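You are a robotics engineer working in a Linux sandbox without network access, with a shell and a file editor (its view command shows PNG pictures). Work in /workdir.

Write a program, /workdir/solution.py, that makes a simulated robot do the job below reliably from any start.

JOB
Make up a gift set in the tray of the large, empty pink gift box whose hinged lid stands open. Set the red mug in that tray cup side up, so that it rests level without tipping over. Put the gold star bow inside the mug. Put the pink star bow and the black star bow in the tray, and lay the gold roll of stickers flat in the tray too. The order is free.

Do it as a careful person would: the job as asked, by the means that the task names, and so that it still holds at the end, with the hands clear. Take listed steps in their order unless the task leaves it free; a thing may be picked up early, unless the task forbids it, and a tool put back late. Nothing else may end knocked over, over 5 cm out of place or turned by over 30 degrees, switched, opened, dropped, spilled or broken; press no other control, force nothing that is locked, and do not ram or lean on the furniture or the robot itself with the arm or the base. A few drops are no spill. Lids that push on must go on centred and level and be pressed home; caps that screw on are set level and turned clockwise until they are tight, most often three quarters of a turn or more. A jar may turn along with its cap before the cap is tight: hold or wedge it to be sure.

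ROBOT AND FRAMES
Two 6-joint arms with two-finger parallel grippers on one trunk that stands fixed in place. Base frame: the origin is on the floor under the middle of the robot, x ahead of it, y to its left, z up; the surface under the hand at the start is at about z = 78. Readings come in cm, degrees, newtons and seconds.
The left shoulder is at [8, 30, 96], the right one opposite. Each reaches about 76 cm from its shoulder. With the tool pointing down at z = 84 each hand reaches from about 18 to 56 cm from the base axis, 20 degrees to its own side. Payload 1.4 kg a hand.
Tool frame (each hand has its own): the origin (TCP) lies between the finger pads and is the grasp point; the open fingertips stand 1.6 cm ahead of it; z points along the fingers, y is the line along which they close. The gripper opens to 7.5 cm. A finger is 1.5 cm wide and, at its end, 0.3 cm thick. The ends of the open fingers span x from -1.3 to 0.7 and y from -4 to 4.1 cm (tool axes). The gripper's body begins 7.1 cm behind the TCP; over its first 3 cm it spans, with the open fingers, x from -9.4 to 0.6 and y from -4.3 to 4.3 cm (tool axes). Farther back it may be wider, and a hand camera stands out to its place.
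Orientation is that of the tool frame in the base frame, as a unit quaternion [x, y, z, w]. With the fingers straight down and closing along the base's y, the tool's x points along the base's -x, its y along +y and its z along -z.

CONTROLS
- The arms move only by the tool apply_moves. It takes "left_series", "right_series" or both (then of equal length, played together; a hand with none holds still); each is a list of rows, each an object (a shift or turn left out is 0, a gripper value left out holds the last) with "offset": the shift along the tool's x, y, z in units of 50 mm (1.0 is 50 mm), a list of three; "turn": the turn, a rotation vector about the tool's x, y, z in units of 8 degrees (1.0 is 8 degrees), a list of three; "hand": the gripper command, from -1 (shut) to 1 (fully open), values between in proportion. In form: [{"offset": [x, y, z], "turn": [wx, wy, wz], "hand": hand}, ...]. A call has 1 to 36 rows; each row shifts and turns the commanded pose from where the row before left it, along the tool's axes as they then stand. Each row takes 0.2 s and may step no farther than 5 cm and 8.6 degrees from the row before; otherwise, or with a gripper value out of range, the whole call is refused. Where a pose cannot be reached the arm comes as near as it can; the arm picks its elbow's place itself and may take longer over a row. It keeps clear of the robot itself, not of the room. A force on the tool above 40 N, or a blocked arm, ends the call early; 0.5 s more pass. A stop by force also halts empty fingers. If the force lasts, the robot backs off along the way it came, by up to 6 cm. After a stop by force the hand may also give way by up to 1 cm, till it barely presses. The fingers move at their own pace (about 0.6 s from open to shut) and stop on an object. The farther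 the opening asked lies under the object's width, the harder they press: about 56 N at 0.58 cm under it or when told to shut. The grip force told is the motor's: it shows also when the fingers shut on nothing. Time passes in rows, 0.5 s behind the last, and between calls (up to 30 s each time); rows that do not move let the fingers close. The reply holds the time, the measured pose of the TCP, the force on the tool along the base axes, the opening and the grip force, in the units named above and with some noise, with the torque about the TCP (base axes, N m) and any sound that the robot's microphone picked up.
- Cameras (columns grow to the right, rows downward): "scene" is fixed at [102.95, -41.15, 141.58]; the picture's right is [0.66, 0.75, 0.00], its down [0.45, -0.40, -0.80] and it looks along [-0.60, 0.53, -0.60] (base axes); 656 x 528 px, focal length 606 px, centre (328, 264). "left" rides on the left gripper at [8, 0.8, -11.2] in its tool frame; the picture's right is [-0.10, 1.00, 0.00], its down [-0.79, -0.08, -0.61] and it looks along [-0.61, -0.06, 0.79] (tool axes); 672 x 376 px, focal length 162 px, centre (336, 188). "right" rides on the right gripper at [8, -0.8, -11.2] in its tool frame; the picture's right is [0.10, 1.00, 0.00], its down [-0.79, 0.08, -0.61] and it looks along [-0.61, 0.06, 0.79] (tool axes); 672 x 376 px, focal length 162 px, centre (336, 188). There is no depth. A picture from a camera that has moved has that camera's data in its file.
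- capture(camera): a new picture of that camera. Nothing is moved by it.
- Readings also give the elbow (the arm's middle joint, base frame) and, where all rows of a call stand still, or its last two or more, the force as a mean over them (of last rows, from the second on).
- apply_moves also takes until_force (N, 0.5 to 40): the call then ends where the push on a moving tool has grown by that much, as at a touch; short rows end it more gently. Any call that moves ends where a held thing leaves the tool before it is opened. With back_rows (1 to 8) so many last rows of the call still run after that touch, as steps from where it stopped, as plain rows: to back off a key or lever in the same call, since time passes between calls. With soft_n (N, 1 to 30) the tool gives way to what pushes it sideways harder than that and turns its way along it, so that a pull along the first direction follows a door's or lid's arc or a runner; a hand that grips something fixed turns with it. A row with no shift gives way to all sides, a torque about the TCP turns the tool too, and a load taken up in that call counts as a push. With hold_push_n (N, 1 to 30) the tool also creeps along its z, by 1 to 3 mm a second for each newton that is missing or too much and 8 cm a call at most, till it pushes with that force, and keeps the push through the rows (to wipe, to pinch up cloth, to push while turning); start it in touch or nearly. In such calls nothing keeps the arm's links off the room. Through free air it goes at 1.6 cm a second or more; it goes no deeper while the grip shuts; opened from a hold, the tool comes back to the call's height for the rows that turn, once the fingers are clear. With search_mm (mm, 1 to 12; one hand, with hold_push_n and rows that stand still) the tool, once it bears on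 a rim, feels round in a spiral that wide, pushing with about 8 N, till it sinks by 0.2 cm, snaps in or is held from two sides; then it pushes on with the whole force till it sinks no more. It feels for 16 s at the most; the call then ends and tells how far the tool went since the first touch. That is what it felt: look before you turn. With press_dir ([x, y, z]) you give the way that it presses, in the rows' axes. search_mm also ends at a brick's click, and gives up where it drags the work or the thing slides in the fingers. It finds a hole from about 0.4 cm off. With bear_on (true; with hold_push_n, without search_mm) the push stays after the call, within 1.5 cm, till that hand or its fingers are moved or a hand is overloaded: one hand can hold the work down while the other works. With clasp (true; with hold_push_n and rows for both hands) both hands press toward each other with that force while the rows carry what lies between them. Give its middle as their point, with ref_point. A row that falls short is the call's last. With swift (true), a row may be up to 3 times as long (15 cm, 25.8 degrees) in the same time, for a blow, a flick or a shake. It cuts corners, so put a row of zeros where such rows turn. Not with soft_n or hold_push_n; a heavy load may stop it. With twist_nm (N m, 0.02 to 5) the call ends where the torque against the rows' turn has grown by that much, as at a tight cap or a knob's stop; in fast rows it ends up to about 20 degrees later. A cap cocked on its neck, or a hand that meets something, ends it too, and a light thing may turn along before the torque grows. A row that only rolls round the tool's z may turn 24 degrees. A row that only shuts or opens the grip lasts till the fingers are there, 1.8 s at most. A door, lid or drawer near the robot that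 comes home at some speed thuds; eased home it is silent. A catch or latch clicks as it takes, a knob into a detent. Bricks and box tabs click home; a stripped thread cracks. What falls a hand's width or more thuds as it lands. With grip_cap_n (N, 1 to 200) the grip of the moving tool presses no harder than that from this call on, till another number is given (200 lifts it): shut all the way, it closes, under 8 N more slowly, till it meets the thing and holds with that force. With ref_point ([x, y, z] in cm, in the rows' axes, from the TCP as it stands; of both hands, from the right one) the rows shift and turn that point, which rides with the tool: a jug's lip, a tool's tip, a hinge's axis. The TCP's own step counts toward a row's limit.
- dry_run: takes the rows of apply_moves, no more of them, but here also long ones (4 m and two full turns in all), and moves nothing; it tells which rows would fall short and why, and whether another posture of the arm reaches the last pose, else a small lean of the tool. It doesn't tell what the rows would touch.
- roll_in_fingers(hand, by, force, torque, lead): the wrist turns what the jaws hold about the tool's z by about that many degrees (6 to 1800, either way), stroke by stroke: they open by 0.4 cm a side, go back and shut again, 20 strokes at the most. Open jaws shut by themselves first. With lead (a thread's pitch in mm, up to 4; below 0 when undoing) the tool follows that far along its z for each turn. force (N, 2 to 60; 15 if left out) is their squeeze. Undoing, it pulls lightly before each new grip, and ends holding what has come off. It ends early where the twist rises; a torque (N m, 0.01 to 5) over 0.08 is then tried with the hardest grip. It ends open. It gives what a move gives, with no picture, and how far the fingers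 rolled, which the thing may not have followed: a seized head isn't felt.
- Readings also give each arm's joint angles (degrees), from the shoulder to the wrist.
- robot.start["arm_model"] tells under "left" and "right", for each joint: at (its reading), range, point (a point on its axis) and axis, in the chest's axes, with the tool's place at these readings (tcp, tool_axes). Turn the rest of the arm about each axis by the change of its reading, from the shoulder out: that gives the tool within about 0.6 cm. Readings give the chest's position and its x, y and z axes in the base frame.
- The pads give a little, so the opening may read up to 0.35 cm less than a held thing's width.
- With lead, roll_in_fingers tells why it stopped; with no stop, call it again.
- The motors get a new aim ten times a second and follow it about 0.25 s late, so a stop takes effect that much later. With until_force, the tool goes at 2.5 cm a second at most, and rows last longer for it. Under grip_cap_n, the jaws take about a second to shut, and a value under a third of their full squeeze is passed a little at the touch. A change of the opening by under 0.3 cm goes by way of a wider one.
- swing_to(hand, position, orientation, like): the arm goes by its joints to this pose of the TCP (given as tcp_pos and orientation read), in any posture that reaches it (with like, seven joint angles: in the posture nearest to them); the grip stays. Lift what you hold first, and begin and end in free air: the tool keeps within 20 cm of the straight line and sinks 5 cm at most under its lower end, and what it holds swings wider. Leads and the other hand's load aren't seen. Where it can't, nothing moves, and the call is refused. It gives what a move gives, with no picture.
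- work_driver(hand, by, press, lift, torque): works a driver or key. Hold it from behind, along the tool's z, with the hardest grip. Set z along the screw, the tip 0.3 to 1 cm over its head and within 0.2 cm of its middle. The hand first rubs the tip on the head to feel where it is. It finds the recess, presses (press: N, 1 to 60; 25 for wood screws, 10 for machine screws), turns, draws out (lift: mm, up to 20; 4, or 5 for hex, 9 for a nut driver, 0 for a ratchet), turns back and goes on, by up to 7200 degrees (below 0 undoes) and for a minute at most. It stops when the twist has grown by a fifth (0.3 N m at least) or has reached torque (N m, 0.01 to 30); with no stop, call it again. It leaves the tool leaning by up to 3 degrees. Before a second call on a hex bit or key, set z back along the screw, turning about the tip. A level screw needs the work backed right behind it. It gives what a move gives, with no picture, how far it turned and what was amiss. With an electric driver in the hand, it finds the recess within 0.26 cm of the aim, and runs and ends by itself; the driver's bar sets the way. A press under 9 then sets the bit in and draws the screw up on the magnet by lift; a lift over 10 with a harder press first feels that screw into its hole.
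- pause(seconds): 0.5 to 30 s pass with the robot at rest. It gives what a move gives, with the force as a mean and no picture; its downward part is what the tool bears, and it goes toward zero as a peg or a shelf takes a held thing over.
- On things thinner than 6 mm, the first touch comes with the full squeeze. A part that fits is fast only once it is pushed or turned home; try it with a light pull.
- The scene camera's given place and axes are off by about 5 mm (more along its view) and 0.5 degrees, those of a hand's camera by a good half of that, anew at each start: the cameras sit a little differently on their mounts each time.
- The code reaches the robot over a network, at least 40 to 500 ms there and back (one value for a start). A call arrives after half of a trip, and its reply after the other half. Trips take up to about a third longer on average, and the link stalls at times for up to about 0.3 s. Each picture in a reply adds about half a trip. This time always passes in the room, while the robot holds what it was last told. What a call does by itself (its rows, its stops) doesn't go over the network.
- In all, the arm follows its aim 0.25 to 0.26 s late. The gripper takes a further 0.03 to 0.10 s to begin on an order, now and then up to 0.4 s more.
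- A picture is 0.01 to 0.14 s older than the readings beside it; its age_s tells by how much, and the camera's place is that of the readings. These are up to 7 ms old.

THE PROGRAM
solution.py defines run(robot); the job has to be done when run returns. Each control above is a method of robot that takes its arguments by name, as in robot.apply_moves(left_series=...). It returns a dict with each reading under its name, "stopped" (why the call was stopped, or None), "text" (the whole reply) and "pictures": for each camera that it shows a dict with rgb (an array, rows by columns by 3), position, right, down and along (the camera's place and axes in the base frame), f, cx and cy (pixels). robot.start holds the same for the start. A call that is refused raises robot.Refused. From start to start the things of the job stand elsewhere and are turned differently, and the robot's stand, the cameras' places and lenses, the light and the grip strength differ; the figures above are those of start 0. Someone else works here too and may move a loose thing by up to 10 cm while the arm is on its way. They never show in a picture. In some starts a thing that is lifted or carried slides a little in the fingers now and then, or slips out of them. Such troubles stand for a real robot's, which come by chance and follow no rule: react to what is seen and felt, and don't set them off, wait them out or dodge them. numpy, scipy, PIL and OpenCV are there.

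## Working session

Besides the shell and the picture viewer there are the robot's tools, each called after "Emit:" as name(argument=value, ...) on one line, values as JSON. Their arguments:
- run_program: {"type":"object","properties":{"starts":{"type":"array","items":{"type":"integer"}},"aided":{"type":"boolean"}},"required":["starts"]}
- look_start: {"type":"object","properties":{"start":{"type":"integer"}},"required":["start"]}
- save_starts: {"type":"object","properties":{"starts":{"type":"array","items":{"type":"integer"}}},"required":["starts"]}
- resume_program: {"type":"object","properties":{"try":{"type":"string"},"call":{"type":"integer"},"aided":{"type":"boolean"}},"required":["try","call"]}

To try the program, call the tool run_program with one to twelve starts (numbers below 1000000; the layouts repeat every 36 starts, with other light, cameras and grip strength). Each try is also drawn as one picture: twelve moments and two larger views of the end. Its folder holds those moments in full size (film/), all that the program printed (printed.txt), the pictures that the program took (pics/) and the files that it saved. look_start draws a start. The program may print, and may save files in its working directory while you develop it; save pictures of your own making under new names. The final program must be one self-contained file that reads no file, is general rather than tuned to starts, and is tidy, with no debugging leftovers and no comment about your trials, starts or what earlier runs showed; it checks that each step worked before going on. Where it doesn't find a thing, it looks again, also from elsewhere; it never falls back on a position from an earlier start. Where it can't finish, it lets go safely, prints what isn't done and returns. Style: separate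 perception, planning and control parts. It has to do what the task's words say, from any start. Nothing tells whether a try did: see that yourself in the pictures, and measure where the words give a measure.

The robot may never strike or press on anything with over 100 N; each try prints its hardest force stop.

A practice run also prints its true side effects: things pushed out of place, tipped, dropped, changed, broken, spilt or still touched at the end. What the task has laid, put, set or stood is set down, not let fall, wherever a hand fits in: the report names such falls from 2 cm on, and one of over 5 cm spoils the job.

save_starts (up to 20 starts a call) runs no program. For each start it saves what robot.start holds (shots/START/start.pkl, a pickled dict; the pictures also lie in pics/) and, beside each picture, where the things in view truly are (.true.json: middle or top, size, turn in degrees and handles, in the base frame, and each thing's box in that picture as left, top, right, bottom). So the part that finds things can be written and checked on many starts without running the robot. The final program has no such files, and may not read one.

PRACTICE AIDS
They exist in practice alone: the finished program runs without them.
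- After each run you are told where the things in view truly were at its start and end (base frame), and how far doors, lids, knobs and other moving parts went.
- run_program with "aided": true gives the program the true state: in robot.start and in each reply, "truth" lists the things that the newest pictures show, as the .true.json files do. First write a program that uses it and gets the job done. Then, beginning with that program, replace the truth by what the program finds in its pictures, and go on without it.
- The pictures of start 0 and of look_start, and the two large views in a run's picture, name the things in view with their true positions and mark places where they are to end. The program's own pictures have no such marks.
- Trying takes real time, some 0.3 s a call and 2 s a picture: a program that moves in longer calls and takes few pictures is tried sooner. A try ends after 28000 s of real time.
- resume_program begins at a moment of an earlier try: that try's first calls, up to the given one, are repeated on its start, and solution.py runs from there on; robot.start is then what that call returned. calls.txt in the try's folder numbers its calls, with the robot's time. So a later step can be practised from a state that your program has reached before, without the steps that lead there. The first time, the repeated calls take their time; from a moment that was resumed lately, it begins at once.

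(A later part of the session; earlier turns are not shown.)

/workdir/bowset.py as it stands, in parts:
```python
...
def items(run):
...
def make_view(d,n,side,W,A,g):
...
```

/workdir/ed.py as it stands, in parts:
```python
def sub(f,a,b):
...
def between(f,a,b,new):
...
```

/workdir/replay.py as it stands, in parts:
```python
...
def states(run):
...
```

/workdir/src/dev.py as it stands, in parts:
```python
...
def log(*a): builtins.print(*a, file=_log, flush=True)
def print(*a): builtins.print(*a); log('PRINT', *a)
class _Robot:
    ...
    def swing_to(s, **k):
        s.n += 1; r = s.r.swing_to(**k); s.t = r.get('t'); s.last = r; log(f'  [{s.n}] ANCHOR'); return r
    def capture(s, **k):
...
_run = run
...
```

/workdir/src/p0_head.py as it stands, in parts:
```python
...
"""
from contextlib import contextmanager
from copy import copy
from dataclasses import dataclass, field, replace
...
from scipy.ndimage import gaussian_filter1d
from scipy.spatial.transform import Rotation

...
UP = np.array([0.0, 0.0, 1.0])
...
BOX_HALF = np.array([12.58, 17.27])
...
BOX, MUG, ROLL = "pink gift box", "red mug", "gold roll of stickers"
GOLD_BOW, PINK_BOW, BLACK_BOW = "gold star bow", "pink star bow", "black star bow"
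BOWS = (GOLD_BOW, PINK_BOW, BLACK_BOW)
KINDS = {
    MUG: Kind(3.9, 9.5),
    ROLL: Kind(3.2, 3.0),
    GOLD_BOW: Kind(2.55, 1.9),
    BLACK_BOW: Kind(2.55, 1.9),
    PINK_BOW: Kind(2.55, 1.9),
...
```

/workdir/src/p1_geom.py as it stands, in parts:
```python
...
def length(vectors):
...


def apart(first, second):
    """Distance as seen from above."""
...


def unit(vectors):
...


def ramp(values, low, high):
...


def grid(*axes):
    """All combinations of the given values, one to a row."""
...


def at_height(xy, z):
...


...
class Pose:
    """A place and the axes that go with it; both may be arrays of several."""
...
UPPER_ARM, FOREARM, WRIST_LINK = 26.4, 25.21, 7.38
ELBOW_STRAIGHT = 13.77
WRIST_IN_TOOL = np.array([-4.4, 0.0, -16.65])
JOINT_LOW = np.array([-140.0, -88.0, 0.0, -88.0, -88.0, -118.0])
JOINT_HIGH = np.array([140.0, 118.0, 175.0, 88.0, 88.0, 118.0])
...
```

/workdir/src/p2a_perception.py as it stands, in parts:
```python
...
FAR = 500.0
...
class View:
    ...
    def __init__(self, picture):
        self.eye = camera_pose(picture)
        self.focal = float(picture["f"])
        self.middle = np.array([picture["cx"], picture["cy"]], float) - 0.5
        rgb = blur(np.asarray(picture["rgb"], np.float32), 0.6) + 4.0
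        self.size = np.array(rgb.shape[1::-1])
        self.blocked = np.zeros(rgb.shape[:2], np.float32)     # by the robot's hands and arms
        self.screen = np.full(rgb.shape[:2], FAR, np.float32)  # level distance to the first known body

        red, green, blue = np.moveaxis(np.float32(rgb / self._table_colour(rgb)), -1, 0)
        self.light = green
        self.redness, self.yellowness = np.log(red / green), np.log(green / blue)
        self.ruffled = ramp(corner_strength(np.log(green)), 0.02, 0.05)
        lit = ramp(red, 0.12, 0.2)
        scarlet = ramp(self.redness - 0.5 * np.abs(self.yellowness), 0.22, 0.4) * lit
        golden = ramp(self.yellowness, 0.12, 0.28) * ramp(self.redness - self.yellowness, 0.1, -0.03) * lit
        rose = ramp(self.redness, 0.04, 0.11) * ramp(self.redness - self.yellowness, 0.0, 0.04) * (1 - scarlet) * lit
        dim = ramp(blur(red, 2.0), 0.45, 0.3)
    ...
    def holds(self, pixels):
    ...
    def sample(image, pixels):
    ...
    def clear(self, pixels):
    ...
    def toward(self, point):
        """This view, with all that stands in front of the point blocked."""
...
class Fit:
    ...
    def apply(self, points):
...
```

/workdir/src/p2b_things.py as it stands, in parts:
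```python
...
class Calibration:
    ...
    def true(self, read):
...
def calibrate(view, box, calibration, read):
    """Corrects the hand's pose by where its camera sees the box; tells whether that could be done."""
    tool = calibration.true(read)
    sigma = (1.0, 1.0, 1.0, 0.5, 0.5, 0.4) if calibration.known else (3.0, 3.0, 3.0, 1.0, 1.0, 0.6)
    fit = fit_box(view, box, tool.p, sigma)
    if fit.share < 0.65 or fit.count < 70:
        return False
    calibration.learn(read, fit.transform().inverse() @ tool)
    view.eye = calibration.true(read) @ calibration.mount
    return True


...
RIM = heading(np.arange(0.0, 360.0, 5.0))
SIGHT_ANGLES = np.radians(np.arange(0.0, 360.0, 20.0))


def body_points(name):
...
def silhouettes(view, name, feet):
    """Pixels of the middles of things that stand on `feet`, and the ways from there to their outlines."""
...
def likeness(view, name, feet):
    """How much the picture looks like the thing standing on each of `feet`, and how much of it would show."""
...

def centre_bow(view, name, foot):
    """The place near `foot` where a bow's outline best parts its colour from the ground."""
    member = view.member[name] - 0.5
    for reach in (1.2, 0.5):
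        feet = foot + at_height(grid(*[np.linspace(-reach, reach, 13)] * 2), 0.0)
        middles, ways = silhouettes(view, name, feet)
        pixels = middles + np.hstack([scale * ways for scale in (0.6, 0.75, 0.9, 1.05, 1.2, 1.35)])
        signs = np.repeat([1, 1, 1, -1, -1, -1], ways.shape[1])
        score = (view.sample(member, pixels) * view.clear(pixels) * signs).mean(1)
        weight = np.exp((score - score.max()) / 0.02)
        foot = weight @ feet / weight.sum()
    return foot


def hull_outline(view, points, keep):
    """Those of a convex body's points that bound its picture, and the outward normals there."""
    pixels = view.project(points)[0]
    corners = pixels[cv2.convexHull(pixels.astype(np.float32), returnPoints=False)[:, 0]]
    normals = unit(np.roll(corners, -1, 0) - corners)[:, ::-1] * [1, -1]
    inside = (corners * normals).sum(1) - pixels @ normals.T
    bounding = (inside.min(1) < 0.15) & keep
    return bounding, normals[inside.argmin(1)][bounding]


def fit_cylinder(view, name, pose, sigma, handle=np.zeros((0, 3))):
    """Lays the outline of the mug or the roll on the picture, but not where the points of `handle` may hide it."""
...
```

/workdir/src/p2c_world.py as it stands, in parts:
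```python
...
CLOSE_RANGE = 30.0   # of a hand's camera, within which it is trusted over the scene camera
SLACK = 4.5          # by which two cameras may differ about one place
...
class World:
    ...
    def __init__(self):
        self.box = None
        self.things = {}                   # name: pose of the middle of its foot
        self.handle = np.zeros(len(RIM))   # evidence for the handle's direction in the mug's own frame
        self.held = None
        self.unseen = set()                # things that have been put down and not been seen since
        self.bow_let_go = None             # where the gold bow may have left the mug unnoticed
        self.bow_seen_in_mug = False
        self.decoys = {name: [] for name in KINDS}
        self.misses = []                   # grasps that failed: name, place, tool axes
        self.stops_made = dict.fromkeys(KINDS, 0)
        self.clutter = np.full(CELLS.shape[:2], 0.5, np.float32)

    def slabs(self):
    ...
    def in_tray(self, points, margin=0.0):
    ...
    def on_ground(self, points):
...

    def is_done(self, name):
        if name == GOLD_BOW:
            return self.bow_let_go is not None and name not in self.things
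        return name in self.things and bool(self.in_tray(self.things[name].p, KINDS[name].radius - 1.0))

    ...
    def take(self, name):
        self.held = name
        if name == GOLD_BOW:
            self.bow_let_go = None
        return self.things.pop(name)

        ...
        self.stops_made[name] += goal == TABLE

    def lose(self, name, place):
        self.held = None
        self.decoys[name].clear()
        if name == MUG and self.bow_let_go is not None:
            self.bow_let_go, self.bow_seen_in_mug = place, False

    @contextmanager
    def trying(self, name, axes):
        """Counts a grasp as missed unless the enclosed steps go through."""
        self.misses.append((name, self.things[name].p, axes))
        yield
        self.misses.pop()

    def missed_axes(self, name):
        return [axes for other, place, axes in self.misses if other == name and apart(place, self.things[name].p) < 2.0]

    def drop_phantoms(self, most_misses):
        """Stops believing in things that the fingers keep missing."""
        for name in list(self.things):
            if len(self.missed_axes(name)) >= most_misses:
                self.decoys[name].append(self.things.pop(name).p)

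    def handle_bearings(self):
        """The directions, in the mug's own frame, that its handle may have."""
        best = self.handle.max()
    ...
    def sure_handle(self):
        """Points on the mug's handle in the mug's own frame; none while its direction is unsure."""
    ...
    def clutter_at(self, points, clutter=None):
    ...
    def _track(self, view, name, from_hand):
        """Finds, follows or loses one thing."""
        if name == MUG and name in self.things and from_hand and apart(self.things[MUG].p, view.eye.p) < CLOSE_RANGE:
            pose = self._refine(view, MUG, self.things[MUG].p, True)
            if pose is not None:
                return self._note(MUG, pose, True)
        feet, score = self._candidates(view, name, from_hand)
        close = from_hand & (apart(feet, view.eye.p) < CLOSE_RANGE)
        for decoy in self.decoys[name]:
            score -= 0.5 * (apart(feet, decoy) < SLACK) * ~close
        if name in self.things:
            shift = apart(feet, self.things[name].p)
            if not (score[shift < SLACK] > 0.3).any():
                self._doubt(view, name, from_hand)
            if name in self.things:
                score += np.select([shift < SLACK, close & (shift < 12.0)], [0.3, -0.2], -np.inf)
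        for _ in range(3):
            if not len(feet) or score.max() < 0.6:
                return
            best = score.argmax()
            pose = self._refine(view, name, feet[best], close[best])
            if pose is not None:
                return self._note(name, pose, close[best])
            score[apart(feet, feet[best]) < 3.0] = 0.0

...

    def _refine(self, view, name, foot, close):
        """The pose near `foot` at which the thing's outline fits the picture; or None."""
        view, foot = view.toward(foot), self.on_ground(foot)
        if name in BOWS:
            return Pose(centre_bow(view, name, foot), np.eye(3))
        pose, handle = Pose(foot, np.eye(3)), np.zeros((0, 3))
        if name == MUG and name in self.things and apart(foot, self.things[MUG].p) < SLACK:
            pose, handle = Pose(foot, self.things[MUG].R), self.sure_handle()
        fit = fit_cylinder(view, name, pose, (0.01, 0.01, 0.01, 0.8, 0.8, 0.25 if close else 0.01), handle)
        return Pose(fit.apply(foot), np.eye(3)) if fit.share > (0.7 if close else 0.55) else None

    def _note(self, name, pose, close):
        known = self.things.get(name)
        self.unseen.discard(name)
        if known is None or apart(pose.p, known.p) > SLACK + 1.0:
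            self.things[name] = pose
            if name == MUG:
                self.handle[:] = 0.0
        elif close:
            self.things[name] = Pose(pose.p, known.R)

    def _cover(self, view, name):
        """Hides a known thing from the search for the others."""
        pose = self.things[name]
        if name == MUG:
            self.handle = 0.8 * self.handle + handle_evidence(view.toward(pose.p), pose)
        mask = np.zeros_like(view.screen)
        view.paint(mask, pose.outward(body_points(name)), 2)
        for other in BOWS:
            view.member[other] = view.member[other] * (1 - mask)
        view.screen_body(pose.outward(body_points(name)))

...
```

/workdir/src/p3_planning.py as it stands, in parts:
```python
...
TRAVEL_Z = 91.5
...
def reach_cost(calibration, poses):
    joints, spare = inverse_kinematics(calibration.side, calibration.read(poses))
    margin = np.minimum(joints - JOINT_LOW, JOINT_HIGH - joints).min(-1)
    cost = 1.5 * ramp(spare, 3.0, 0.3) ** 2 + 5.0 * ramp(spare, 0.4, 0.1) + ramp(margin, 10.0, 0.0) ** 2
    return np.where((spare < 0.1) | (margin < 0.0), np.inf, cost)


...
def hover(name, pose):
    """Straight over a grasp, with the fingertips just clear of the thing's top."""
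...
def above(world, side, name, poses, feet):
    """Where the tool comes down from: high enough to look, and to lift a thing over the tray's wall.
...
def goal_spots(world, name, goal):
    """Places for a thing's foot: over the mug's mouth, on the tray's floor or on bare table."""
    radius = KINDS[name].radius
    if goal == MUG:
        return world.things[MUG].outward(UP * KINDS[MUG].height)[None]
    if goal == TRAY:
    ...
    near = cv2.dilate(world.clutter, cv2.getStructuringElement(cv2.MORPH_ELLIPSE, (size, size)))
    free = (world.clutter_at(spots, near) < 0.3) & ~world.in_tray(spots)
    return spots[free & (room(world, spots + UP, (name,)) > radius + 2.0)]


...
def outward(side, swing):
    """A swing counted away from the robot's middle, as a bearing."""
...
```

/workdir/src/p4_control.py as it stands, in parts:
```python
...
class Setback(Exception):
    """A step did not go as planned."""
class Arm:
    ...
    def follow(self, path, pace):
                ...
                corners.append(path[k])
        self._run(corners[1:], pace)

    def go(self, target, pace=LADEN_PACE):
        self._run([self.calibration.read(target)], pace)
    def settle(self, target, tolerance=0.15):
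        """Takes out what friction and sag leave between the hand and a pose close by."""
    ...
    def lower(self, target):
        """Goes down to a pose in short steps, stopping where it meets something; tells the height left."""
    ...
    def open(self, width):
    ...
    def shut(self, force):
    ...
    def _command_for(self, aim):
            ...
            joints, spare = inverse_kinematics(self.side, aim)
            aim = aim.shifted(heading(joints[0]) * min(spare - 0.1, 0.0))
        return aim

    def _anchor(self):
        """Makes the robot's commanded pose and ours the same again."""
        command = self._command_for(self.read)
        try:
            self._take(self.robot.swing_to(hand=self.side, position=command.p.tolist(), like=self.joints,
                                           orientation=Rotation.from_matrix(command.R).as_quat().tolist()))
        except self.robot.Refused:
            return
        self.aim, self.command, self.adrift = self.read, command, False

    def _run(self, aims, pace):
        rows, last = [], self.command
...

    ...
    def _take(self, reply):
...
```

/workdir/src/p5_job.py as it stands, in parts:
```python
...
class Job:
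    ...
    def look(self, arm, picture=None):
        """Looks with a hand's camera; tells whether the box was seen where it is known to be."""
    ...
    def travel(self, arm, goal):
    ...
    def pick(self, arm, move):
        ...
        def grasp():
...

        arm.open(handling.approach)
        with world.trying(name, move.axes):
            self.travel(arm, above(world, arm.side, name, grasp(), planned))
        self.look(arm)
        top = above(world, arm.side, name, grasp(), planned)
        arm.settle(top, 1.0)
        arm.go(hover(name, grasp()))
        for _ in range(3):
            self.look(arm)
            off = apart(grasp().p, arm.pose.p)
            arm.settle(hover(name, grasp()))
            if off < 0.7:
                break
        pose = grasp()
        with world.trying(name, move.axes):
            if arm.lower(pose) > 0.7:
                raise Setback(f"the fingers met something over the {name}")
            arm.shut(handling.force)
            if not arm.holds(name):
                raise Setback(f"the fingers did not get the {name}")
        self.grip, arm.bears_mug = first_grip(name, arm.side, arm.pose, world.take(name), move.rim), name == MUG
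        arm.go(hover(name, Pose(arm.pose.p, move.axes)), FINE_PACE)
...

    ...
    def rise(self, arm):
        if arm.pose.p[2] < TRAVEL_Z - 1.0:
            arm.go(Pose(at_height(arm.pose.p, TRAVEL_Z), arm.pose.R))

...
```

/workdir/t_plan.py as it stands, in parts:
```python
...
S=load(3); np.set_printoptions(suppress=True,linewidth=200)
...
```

```bash
cd /workdir && python - <<'E'
from ed import *
sub('p2a_perception.py','''        self.screen = np.full(rgb.shape[:2], FAR, np.float32)  # level distance to the first known body
''','''        self.screen = np.full(rgb.shape[:2], FAR, np.float32)  # level distance to the first known body
        self.height_doubt = 0.8                                # how far off the camera's height may be
''')
sub('p2a_perception.py','''    view.eye = calibration.true(read) @ calibration.mount
''','''    view.eye, view.height_doubt = calibration.true(read) @ calibration.mount, 0.25
''')
between('p2b_things.py','def centre_bow(','def hull_outline(','''def fit_bow(view, name, foot, height_doubt):
    """The place near `foot` where a bow's outline best parts its colour from the ground, and how well it does.

    Its size in the picture tells its distance, which counts the more the less the camera's height is known.
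    """
    member, half = view.member[name] - 0.5, UP * KINDS[name].height / 2
    rings = RIBBON_SIZE[name] * np.array([0.7, 0.82, 0.94, 1.06, 1.18, 1.3])
    signs = np.repeat([1, 1, 1, -1, -1, -1], len(SIGHT_ANGLES))
    sight = foot + half - view.eye.p
    drop, across = sight[2], unit(np.cross(sight, UP))
    sideways = np.array([across, np.cross(across, unit(sight))])
    for reach, stretch in ((1.3, 0.2), (0.5, 0.1)):
        trials = grid(*[np.linspace(-reach, reach, 9)] * 2, np.linspace(1 - stretch, 1 + stretch, 7) if height_doubt else 1)
        sights = (sight + trials[:, :2] @ sideways) * trials[:, 2:]
        middles, ways = silhouettes(view, name, view.eye.p + sights - half)
        pixels = middles + np.hstack([ring * ways for ring in rings])
        score = (view.sample(member, pixels) * view.clear(pixels) * signs).mean(1)
        weight = np.exp((score - score.max()) / 0.012)
        sight = weight @ sights / weight.sum()
    trust = height_doubt ** 2 / (height_doubt ** 2 + (0.035 * drop) ** 2)
    return view.eye.p + sight * (trust + (1 - trust) * drop / sight[2]) - half, score.max()


''')
sub('p2b_things.py','''SIGHT_ANGLES = np.radians(np.arange(0.0, 360.0, 20.0))
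''','''SIGHT_ANGLES = np.radians(np.arange(0.0, 360.0, 20.0))
RIBBON_SIZE = {GOLD_BOW: 0.955, PINK_BOW: 0.975, BLACK_BOW: 1.02}   # of the coloured patch; black takes in the shadow
''')
between('p2c_world.py','    def _refine','    def _cover(','''    def _refine(self, view, name, foot, close):
        """The pose near `foot` at which the thing's outline fits the picture; or None."""
        view, foot, doubt = view.toward(foot), self.on_ground(foot), view.height_doubt * close
        if name in BOWS:
            foot, score = fit_bow(view, name, foot, doubt)
            return Pose(foot, np.eye(3)) if score > 0.25 or not close else None
        pose, handle = Pose(foot, np.eye(3)), np.zeros((0, 3))
        if name == MUG and name in self.things and apart(foot, self.things[MUG].p) < SLACK:
            pose, handle = Pose(foot, self.things[MUG].R), self.sure_handle()
        fit = fit_cylinder(view, name, pose, (0.01, 0.01, 0.01, 0.8, 0.8, 0.01 + 0.7 * doubt), handle)
        return Pose(fit.apply(foot), np.eye(3)) if fit.share > (0.7 if close else 0.55) else None

    def _note(self, name, pose, close):
        known = self.things.get(name)
        self.unseen.discard(name)
        if known is None or apart(pose.p, known.p) > SLACK + 1.0:
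            self.things[name] = pose
            if name == MUG:
                self.handle[:] = 0.0
        elif close:
            self.things[name] = Pose(pose.p, known.R)
        for other in set(BOWS) & set(self.things) - {name}:
            if close and apart(self.things[other].p, pose.p) < KINDS[name].radius + 0.3:
                del self.things[other]

''')
sub('p2c_world.py','''        if name == MUG and name in self.things and from_hand and apart(self.things[MUG].p, view.eye.p) < CLOSE_RANGE:
            pose = self._refine(view, MUG, self.things[MUG].p, True)
            if pose is not None:
                return self._note(MUG, pose, True)
''','''        if name in self.things and from_hand and apart(self.things[name].p, view.eye.p) < CLOSE_RANGE:
            pose = self._refine(view, name, self.things[name].p, True)
            if pose is not None:
                return self._note(name, pose, True)
''')
sub('p2c_world.py','''                self.decoys[name].append(self.things.pop(name).p)

    def handle''','''                self.decoys[name].append(self.things.pop(name).p)
                self.misses = [miss for miss in self.misses if miss[0] != name]

    def handle''')
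sub('p2c_world.py','''    @contextmanager
    def trying(self, name, axes):
        """Counts a grasp as missed unless the enclosed steps go through."""
        self.misses.append((name, self.things[name].p, axes))
        yield
        self.misses.pop()

''','')
sub('p0_head.py',"from contextlib import contextmanager\n","")
sub('p2c_world.py','''        self.stops_made = dict.fromkeys(KINDS, 0)
''','''        self.stops_made = dict.fromkeys(KINDS, 0)
        self.taken_from = []
''')
sub('p2c_world.py','''        self.held = name
        if name == GOLD_BOW:''','''        self.held = name
        self.taken_from.append(self.things[name].p)
        if name == GOLD_BOW:''')
sub('p2c_world.py','''    def is_done(self, name):''','''    def surely_table(self, points):
        """Whether points lie between places where something has been standing."""
        corners = self.box.outward(at_height(grid(*np.outer(BOX_HALF - 4.0, (-1, 1))), 0.0))
        places = np.vstack([corners, *self.taken_from, *(pose.p for pose in self.things.values())])
        sides = ConvexHull(places[:, :2]).equations
        return (points[:, :2] @ sides[:, :2].T + sides[:, 2] < 0.0).all(1)

    def is_done(self, name):''')
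sub('p0_head.py',"from scipy.spatial.transform","from scipy.spatial import ConvexHull\nfrom scipy.spatial.transform")
sub('p3_planning.py','''    free = (world.clutter_at(spots, near) < 0.3) & ~world.in_tray(spots)
''','''    free = (world.clutter_at(spots, near) < 0.3) & world.surely_table(spots) & ~world.in_tray(spots)
''')
sub('p3_planning.py','''    cost = 1.5 * ramp(spare, 3.0, 0.3) ** 2 + 5.0 * ramp(spare, 0.4, 0.1) + ramp(margin, 10.0, 0.0) ** 2
    return np.where((spare < 0.1) | (margin < 0.0), np.inf, cost)''','''    cost = 1.5 * ramp(spare, 3.2, 0.6) ** 2 + 5.0 * ramp(spare, 0.8, LEAST_SPARE) + ramp(margin, 10.0, 0.0) ** 2
    return np.where((spare < LEAST_SPARE) | (margin < 0.0), np.inf, cost)''')
sub('p1_geom.py','''ELBOW_STRAIGHT = 13.77
''','''ELBOW_STRAIGHT = 13.77
LEAST_SPARE = 0.45   # of the arm's length; any straighter, and friction reads as a large force
''')
sub('p4_control.py','min(spare - 0.1, 0.0)','min(spare - LEAST_SPARE, 0.0)')
sub('p4_control.py','''        self._run(corners[1:], pace)
''','''        self._run(corners[1:], pace)
        self._anchor()
''')
between('p4_control.py','    def _anchor(self):','    def _run(','''    def _anchor(self):
        """Makes the robot's commanded pose the same as ours, which it may have left near a limit or at a stop."""
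        position, orientation = self.command.p.tolist(), Rotation.from_matrix(self.command.R).as_quat().tolist()
        try:
            self._take(self.robot.swing_to(hand=self.side, position=position, orientation=orientation, like=self.joints))
            self.adrift = False
        except self.robot.Refused:
            self.adrift = True

''')
between('p5_job.py','''        arm.open(handling.approach)
''','''        self.grip, arm.bears_mug = first_grip''','''        arm.open(handling.approach)
        world.misses.append((name, planned, move.axes))
        self.travel(arm, above(world, arm.side, name, grasp(), planned))
        self.look(arm)
        top = above(world, arm.side, name, grasp(), planned)
        arm.settle(top, 1.0)
        arm.go(hover(name, grasp()))
        for _ in range(3):
            self.look(arm)
            off = apart(grasp().p, arm.pose.p)
            arm.settle(hover(name, grasp()))
            if off < 0.7:
                break
        if arm.lower(grasp()) > 0.8:
            raise Setback(f"the fingers met something over the {name}")
        arm.shut(handling.force)
        if not arm.holds(name):
            raise Setback(f"the fingers did not get the {name}")
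        world.misses.pop()
''')
sub('p5_job.py','''            arm.go(Pose(at_height(arm.pose.p, TRAVEL_Z), arm.pose.R))''','''            arm.go(Pose(at_height(arm.pose.p, TRAVEL_Z), arm.pose.R))''')
sub('dev.py','''s.n += 1; r = s.r.swing_to(**k); s.t = r.get('t'); s.last = r; log(f'  [{s.n}] ANCHOR'); return r''','''s.n += 1; key = k['hand'] + '_tcp_pos'; was = np.array(s.last[key])
        try: r = s.r.swing_to(**k)
        except s.Refused as e: log(f'  [{s.n}] ANCHOR refused', e); raise
        s.t = r.get('t'); s.last = r; d = np.array(r[key]) - was
        if length(d) > 0.5 or r['stopped']: log(f'  [{s.n}] ANCHOR moved', d, r['stopped'])
        return r''')
E
./build.sh final; cat allplan.sh t_plan.py; cat > t_fb.py <<'E'
from bowset import *
from multiprocessing import Pool
import time
def work(run):
    out=[]
    for d,n,side,W,A,g,lab,sure in items(run):
        if side=='scene': continue
        v=None
        for name,t in lab.items():
            if isinstance(t,str): continue
            v=v or make_view(d,n,side,W,A,g)
            if S.apart(t,v.eye.p)>30: continue
            foot=W.on_ground(W.things[name].p); vv=v.toward(foot)
            shown=S.likeness(v,name,foot[None])[1][0]
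            f,s=S.fit_bow(vv,name,foot+[.5,.5,0],0.25 if sure else 0.8)
            out.append((run,n,name,sure,S.apart(t,A[side].pose.p)<6,shown,s,S.apart(foot,t),S.apart(f,t),f[2]-foot[2],bool(W.in_tray(t))))
    return out
if __name__=='__main__':
    runs=[r.split('/')[1] for p in sys.argv[1:] for r in sorted(glob.glob(f'runs/{p}*')) if os.path.exists(r+'/states.pkl')]
    R=sum(Pool(2).map(work,runs,1),[])
    for near in (1,0):
        for sure in (1,0):
            X=np.array([r[5:10] for r in R if r[4]==near and r[3]==sure and r[6]>0.25]); print('near',near,'sure',sure,len(X),'shown score old new dz\n',np.percentile(X,[0,10,50,90,100],0))
    print('rejected though shown',[(r[0],r[1],r[2][0],round(r[6],2)) for r in R if r[5]>0.8 and r[6]<=0.25])
    print('worst',[(r[0],r[1],r[2][0],*np.round(r[5:10],2).tolist()) for r in sorted(R,key=lambda r:-r[8]*(r[6]>.25))[:8]])
E
python t_fb.py 012 013
```

```text
1981 solution.py
(python t_plan.py $(seq 0 2 35) > /tmp/pa.txt 2>&1 &) ; python t_plan.py $(seq 1 2 35) > /tmp/pb.txt 2>&1; while pgrep -f t_plan.py >/dev/null; do sleep 2; done
cat /tmp/pa.txt /tmp/pb.txt | sed 's/np.float64//g' > /tmp/plan.txt
python - <<'PY'
import re
t=open('/tmp/plan.txt').read()
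for b in sorted(re.split(r'\n(?=\d)',t),key=lambda b:int(b.split()[0])):
    L=b.split('\n'); costs=[float(x) for x in re.findall(r'cost ([\d.]+)',b)]
    bad=[l[:100] for l in L[1:] if re.search(r'STUCK|NO LAND|None$|Error|cost ([7-9]|\d\d)',l)]
    print(L[0].split()[0],len(costs),costs,L[-1] if L[-1] else L[-2]); [print(x) for x in bad]
PY
from data import *; from load import load
import sys
S=load(3); np.set_printoptions(suppress=True,linewidth=200)
def world_of(i):
    s=start(i); N=named(i); W=S.World(); v=S.View(s['pictures']['scene'])
    for side in S.SIDES: v.block_arm(side,S.Pose(*pose_of(s,side)),7.5)
    W.box=S.find_box(v); W.observe(v,False)
    err={n[:6]:(S.apart(W.things[n].p,N[n]).round(1) if n in W.things else None) for n in S.KINDS}
    hb=S.wrap(W.handle_bearings()-N['handle']); 
    W.box=S.Pose(S.at_height(N['box'][0],78),S.turn(2,N['box'][1]))
    W.things={n:S.Pose(N[n],np.eye(3)) for n in S.KINDS}; W.handle=10.0*(np.abs(S.wrap(S.bearing(S.RIM)-N['handle']))<6)
    return W,err,hb
if __name__=='__main__':
  for i in map(int,sys.argv[1:]):
    W,err,hb=world_of(i); C=[S.Calibration(s) for s in S.SIDES]; t0=time.time()
    print(i,{k:None if v is None else float(v) for k,v in err.items()},len(hb),hb.min().round(),hb.max().round())
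    made={n:0 for n in S.KINDS}
    for step in range(12):
        if not W.undone(): break
        m=S.plan_move(W,C)
        if m is None: print('   STUCK',W.undone()); break
        c=C[S.SIDES.index(m.side)]; th=W.things[m.name]; g=S.grasp_pose(m.name,th.p,m.axes,m.rim)
        grip=S.Grip(m.name,m.side,g.inverse()@th,m.rim); W.take(m.name)
        L=S.plan_landing(W,c,grip,g,m.goal,m.wish); made[m.name]+=m.goal==S.TABLE
        if L is None: print('   NO LANDING',m); break
        spot,p=L; sph=np.vstack([S.gripper_spheres(5),grip.spheres()])
        path=S.plan_travel(W,c,S.above(W,m.side,m.name,g,th.p),S.above(W,m.side,m.name,p,spot),sph)
        rel=lambda P: (S.wrap(S.tool_angles(P.R)[:2]-[S.bearing(P.p-S.SWING_AXIS[m.side]),0])).round().astype(int)
        print(f"   {m.name[:9]:9s} {m.side:5s} {th.p[:2].round()} {rel(g)} -> {m.goal[:5]:5s} {spot.round(1)} {rel(p)} cost {m.cost:.1f} path",None if path is None else (path.p[:,2].max().round(1),S.clearance(W,path,sph).min().round(1)))
        W.put(m.name,p@grip.pose,m.goal)
    print('   t',round(time.time()-t0,1))Traceback (most recent call last):
  File "<stdin>", line 6, in <module>
  File "/workdir/ed.py", line 2, in sub
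    f='src/'+f; s=open(f).read(); assert s.count(a)==1,(f,a,s.count(a)); open(f,'w').write(s.replace(a,b))
                                         ^^^^^^^^^^^^^
AssertionError: ('src/p2a_perception.py', '    view.eye = calibration.true(read) @ calibration.mount\n', 0)
multiprocessing.pool.RemoteTraceback: 
"""
Traceback (most recent call last):
  File "/workdir/t_fb.py", line 15, in work
    f,s=S.fit_bow(vv,name,foot+[.5,.5,0],0.25 if sure else 0.8)
        ^^^^^^^^^
AttributeError: module 'sol' has no attribute 'fit_bow'. Did you mean: 'fit_box'?
"""

The above exception was the direct cause of the following exception:

Traceback (most recent call last):
  File "/workdir/t_fb.py", line 20, in <module>
    R=sum(Pool(2).map(work,runs,1),[])
          ~~~~~~~~~~~^^^^^^^^^^^^^
AttributeError: module 'sol' has no attribute 'fit_bow'
```

```bash
cd /workdir && wc -l src/* && cat ed.py build.sh && cat src/p0_head.py src/p1_geom.py
```

```text
   79 src/dev.py
   46 src/p0_head.py
  229 src/p1_geom.py
  321 src/p2a_perception.py
  213 src/p2b_things.py
  228 src/p2c_world.py
  490 src/p3_planning.py
  161 src/p4_control.py
  293 src/p5_job.py
 2060 total
def sub(f,a,b):
    f='src/'+f; s=open(f).read(); assert s.count(a)==1,(f,a,s.count(a)); open(f,'w').write(s.replace(a,b))
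def between(f,a,b,new):
    f='src/'+f; s=open(f).read(); assert s.count(a)==1,(f,a,s.count(a)); i=s.index(a); j=s.index(b,i+len(a)); open(f,'w').write(s[:i]+new+s[j:])
#!/bin/bash
# build.sh [final|extra.py]
cd /workdir; cat src/p*.py > solution.py
if [ "$1" != final ]; then cat src/dev.py >> solution.py; [ -n "$1" ] && cat "$1" >> solution.py; fi
python -m pyflakes solution.py 2>/dev/null; python -c "import ast;ast.parse(open('solution.py').read())"; wc -l solution.py
"""Make up a gift set: mug, sticker roll and two bows into the tray, the gold bow into the mug.

Parts: geometry, perception, planning, control, and the job that ties them together.
Lengths are in cm and angles in degrees, in the base frame unless said otherwise.
"""
from contextlib import contextmanager
from copy import copy
from dataclasses import dataclass, field, replace

import cv2
import numpy as np
from scipy.ndimage import gaussian_filter1d
from scipy.spatial.transform import Rotation

TABLE_Z = 78.0
UP = np.array([0.0, 0.0, 1.0])
SIDES = ("left", "right")

# The gift box, in its own frame: x from the front wall to the hinge, y across, z up from the table.
BOX_HALF = np.array([12.58, 17.27])
BOX_FOOT, BOX_HEIGHT = 0.15, 7.0
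BOX_WALL = 0.27
TRAY_FLOOR, TRAY_LINING = 0.3, 0.5
LID_LEAN, LID_LENGTH, LID_FLAP, LID_OVERHANG = 35.2, 25.4, 3.8, 0.1


@dataclass(frozen=True)
class Kind:
    """A round thing of the job."""
    radius: float
    height: float


BOX, MUG, ROLL = "pink gift box", "red mug", "gold roll of stickers"
GOLD_BOW, PINK_BOW, BLACK_BOW = "gold star bow", "pink star bow", "black star bow"
BOWS = (GOLD_BOW, PINK_BOW, BLACK_BOW)
KINDS = {
    MUG: Kind(3.9, 9.5),
    ROLL: Kind(3.2, 3.0),
    GOLD_BOW: Kind(2.55, 1.9),
    BLACK_BOW: Kind(2.55, 1.9),
    PINK_BOW: Kind(2.55, 1.9),
}
MUG_WALL = 0.4
# Middle line of the mug's handle: distance from the mug's axis, height over its foot.
HANDLE = np.array([[4.5, 7.9], [5.6, 7.8], [6.6, 7.1], [7.2, 5.8], [7.0, 4.5], [6.3, 3.4], [5.3, 2.7], [4.4, 2.4]])


# ======================================================================================
# Geometry
# ======================================================================================

def turn(axis, degrees):
    """Rotation matrices about base axis 0, 1 or 2, for any array of angles."""
    angle = np.radians(np.asarray(degrees, float))
    i, j = (axis + 1) % 3, (axis + 2) % 3
    matrix = np.zeros(angle.shape + (3, 3))
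    matrix[..., axis, axis] = 1.0
    matrix[..., i, i] = matrix[..., j, j] = np.cos(angle)
    matrix[..., j, i] = np.sin(angle)
    matrix[..., i, j] = -np.sin(angle)
    return matrix


def from_vector(degrees):
    return Rotation.from_rotvec(degrees, degrees=True).as_matrix()


def to_vector(matrix):
    return Rotation.from_matrix(matrix).as_rotvec(degrees=True)


def wrap(degrees):
    return (np.asarray(degrees) + 180.0) % 360.0 - 180.0


def bearing(vector):
    vector = np.asarray(vector)
    return np.degrees(np.arctan2(vector[..., 1], vector[..., 0]))


def heading(degrees):
    """Level unit vectors."""
    angle = np.radians(np.asarray(degrees, float))
    return np.stack([np.cos(angle), np.sin(angle), np.zeros_like(angle)], -1)


def length(vectors):
    return np.linalg.norm(vectors, axis=-1)


def apart(first, second):
    """Distance as seen from above."""
    return length(first[..., :2] - second[..., :2])


def unit(vectors):
    return vectors / np.maximum(length(vectors), 1e-9)[..., None]


def ramp(values, low, high):
    return np.clip((values - low) / (high - low), 0.0, 1.0)


def grid(*axes):
    """All combinations of the given values, one to a row."""
    return np.stack([part.ravel() for part in np.meshgrid(*axes, indexing="ij")], -1).astype(float)


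def at_height(xy, z):
    xy = np.asarray(xy, float)[..., :2]
    return np.concatenate([xy, np.broadcast_to(np.asarray(z, float)[..., None], xy.shape[:-1] + (1,))], -1)


@dataclass
class Pose:
    """A place and the axes that go with it; both may be arrays of several."""
    p: np.ndarray
    R: np.ndarray

    def __getitem__(self, index):
        return Pose(self.p[index], self.R[index])

    def __matmul__(self, other):
        """A pose given in this frame, in the base frame."""
        return Pose(self.p + (self.R @ other.p[..., None])[..., 0], self.R @ other.R)

    def inverse(self):
        return Pose(-self.p @ self.R, self.R.T)

    def shifted(self, shift):
        p = self.p + shift
        return Pose(p, np.broadcast_to(self.R, p.shape + (3,)))

    def outward(self, points):
        """Points given in this frame, in the base frame."""
        points = np.asarray(points, float)
        if points.ndim == 1:
            return self.p + self.R @ points
        return self.p[..., None, :] + points @ np.swapaxes(self.R, -1, -2)

    def inward(self, points):
        """Points given in the base frame, in this (single) frame."""
        return (points - self.p) @ self.R


def box_slabs():
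    """The box's walls, lid and flap in its own frame, each as (frame, half sizes)."""
    (depth, width), thin = BOX_HALF, BOX_WALL / 2
    middle, high = (BOX_HEIGHT + BOX_FOOT) / 2, (BOX_HEIGHT - BOX_FOOT) / 2
    slabs = []
    for sign in (1, -1):
        slabs.append((Pose(np.array([sign * (depth - thin), 0, middle]), np.eye(3)), (thin, width, high)))
        slabs.append((Pose(np.array([0, sign * (width - thin), middle]), np.eye(3)), (depth, thin, high)))
    hinge, width = Pose(np.array([depth + thin, 0, BOX_HEIGHT]), turn(1, LID_LEAN)), width + LID_OVERHANG
    slabs.append((Pose(hinge.outward([0, 0, LID_LENGTH / 2]), hinge.R), (thin, width, LID_LENGTH / 2)))
    slabs.append((Pose(hinge.outward([-LID_FLAP / 2, 0, LID_LENGTH]), hinge.R), (LID_FLAP / 2, width, thin)))
    return [(frame, np.array(half)) for frame, half in slabs]


BOX_SLABS = box_slabs()

# The arms. Joint vectors are (swing, shoulder, elbow, wrist pitch, wrist lean, roll).
SWING_AXIS = {"left": np.array([6.0, 30.0, 0.0]), "right": np.array([6.0, -30.0, 0.0])}
SHOULDER_OUT, SHOULDER_Z = 2.0, 96.0
UPPER_ARM, FOREARM, WRIST_LINK = 26.4, 25.21, 7.38
ELBOW_STRAIGHT = 13.77
WRIST_IN_TOOL = np.array([-4.4, 0.0, -16.65])
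JOINT_LOW = np.array([-140.0, -88.0, 0.0, -88.0, -88.0, -118.0])
JOINT_HIGH = np.array([140.0, 118.0, 175.0, 88.0, 88.0, 118.0])
FINGERS_DOWN = np.diag([-1.0, 1.0, -1.0])
FULL_OPENING = 7.5


def tool_axes(yaw, tilt, bank=0.0):
    """Fingers down, tipped toward the bearing `yaw` by `tilt`; with no bank they close along a level line."""
    return turn(2, yaw) @ turn(1, -np.asarray(tilt, float)) @ turn(0, bank) @ FINGERS_DOWN


def tool_angles(axes):
    """The yaw, tilt and bank of `tool_axes`."""
    return Rotation.from_matrix(axes @ FINGERS_DOWN).as_euler("ZYX", degrees=True) * [1, -1, 1]


def inverse_kinematics(side, pose):
    """Joint angles for tool poses, and the length of arm to spare (below zero: out of reach)."""
    wrist = pose.outward(WRIST_IN_TOOL) - SWING_AXIS[side]
    swing = bearing(wrist)
    m = turn(2, -swing) @ pose.R @ FINGERS_DOWN
    pitch = np.pi + np.arctan2(m[..., 0, 2], m[..., 2, 2])
    lean = -np.arcsin(np.clip(m[..., 1, 2], -1, 1))
    roll = np.arctan2(m[..., 1, 0], m[..., 1, 1])
    out = length(wrist[..., :2]) - SHOULDER_OUT - WRIST_LINK * np.sin(pitch)
    up = wrist[..., 2] - SHOULDER_Z - WRIST_LINK * np.cos(pitch)
    span = np.hypot(out, up)
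    bend = np.arccos(np.clip((span ** 2 - UPPER_ARM ** 2 - FOREARM ** 2) / (2 * UPPER_ARM * FOREARM), -1, 1))
    shoulder = np.arctan2(out, up) - np.arctan2(FOREARM * np.sin(bend), UPPER_ARM + FOREARM * np.cos(bend))
    elbow = bend + np.radians(ELBOW_STRAIGHT)
    angles = [np.radians(swing), shoulder, elbow, pitch - shoulder - elbow, lean, roll]
    return np.degrees(np.stack(angles, -1)), UPPER_ARM + FOREARM - span


def arm_points(side, joints):
    """Shoulder, elbow, wrist pitch joint and wrist middle."""
    ahead = heading(joints[..., 0])
    points = [SWING_AXIS[side] + SHOULDER_OUT * ahead + SHOULDER_Z * UP]
    slants = np.cumsum(joints[..., 1:4], -1) - [0.0, ELBOW_STRAIGHT, 0.0]
    for k, link in enumerate((UPPER_ARM, FOREARM, WRIST_LINK)):
        slant = np.radians(slants[..., k, None])
        points.append(points[-1] + link * (np.sin(slant) * ahead + np.cos(slant) * UP))
    return np.stack(points, -2)


def wrist_axes(joints):
    pitch = joints[..., 1:4].sum(-1) - 180.0
    return turn(2, joints[..., 0]) @ turn(1, pitch) @ turn(0, joints[..., 4]) @ turn(2, joints[..., 5]) @ FINGERS_DOWN


# A finger's cross-sections in the tool frame: z, the least and the greatest x, thickness.
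FINGER = np.array([[1.6, -0.9, 0.6, 0.3], [-0.5, -3.0, 0.7, 0.7], [-2.3, -4.6, 0.7, 1.3],
                   [-4.1, -6.6, 0.7, 1.95], [-5.3, -10.0, 0.7, 2.3], [-6.8, -10.0, 0.7, 2.3]])
GRIPPER_BODY = np.array([[-10.4, -5.0, -9.0], [0.8, 5.0, -6.2]])
CAMERA_IN_TOOL = np.array([8.6, 0.0, -11.9])
GRIP_POINT = np.array([-0.3, 0.0, 0.6])


def finger_corners(opening, sign):
    """The four corners of each cross-section of one finger, in the tool frame."""
    return np.array([[[x, sign * (opening / 2 + y), z] for x in (low, high) for y in (0, thick)]
                     for z, low, high, thick in FINGER])


def chain(first, last, radius, spacing):
    """Spheres (x, y, z, radius) along a line."""
    count = int(np.ceil(length(np.subtract(last, first)) / spacing)) + 1
    return np.column_stack([np.linspace(first, last, count), np.full(count, radius)])


def gripper_spheres(opening):
    """Spheres that stand for the fingers, the gripper's body, the wrist and the hand camera."""
    spheres = []
    for z in (1.3, 0.4, -0.6, -1.8, -3.2, -4.7, -6.2):
        low, high, thick = (np.interp(-z, -FINGER[:, 0], FINGER[:, k]) for k in (1, 2, 3))
        radius = max(0.3, thick / 2)
        for sign in (1, -1):
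            y = sign * (opening / 2 + thick - radius)
            spheres.append(chain((high - radius, y, z), (low + radius, y, z), radius, 4.5))
    spheres += [chain((x, -3.0, -8.0), (x, 3.0, -8.0), 1.6, 3.0) for x in (-0.8, -8.8)]
    spheres.append([[-4.4, 0, -12, 3.6], [-4.4, 0, -17, 3.6], [-10, 0, -17.5, 5.0]])
    spheres.append(chain((0, 0, -11.8), CAMERA_IN_TOOL - (2, 0, 0), 0.9, 1.7))
    spheres += [[[*(CAMERA_IN_TOOL + (0, y, 0)), 1.6]] for y in (-0.8, 0.8)]
    return np.vstack(spheres)


# The robot's own beam, and its shoulders and mast as posts (place, radius, top).
BEAM = (Pose(np.array([5.6, 0.0, 83.0]), np.eye(3)), np.array([10.8, 43.0, 3.3]))
POSTS = [(SWING_AXIS["left"], 5.5, 104.0), (SWING_AXIS["right"], 5.5, 104.0), (np.zeros(3), 5.0, 170.0)]


def slab_distance(points, frame, half):
    return length(np.maximum(np.abs(frame.inward(points)) - half, 0.0))


def post_distance(points, foot, radius, top):
    beside = np.maximum(apart(points, foot) - radius, 0.0)
    return np.hypot(beside, np.maximum(points[..., 2] - top, 0.0))


def slab_depth(origin, rays, frame, half):
    """How many ray lengths away each ray meets a slab (infinite if it does not)."""
    start, way = frame.inward(origin), rays @ frame.R
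    way = np.where(np.abs(way) < 1e-9, 1e-9, way)
    low, high = (-half - start) / way, (half - start) / way
    enter, leave = np.minimum(low, high).max(-1), np.maximum(low, high).min(-1)
    return np.where((enter < leave) & (enter > 0), enter, np.inf)
```

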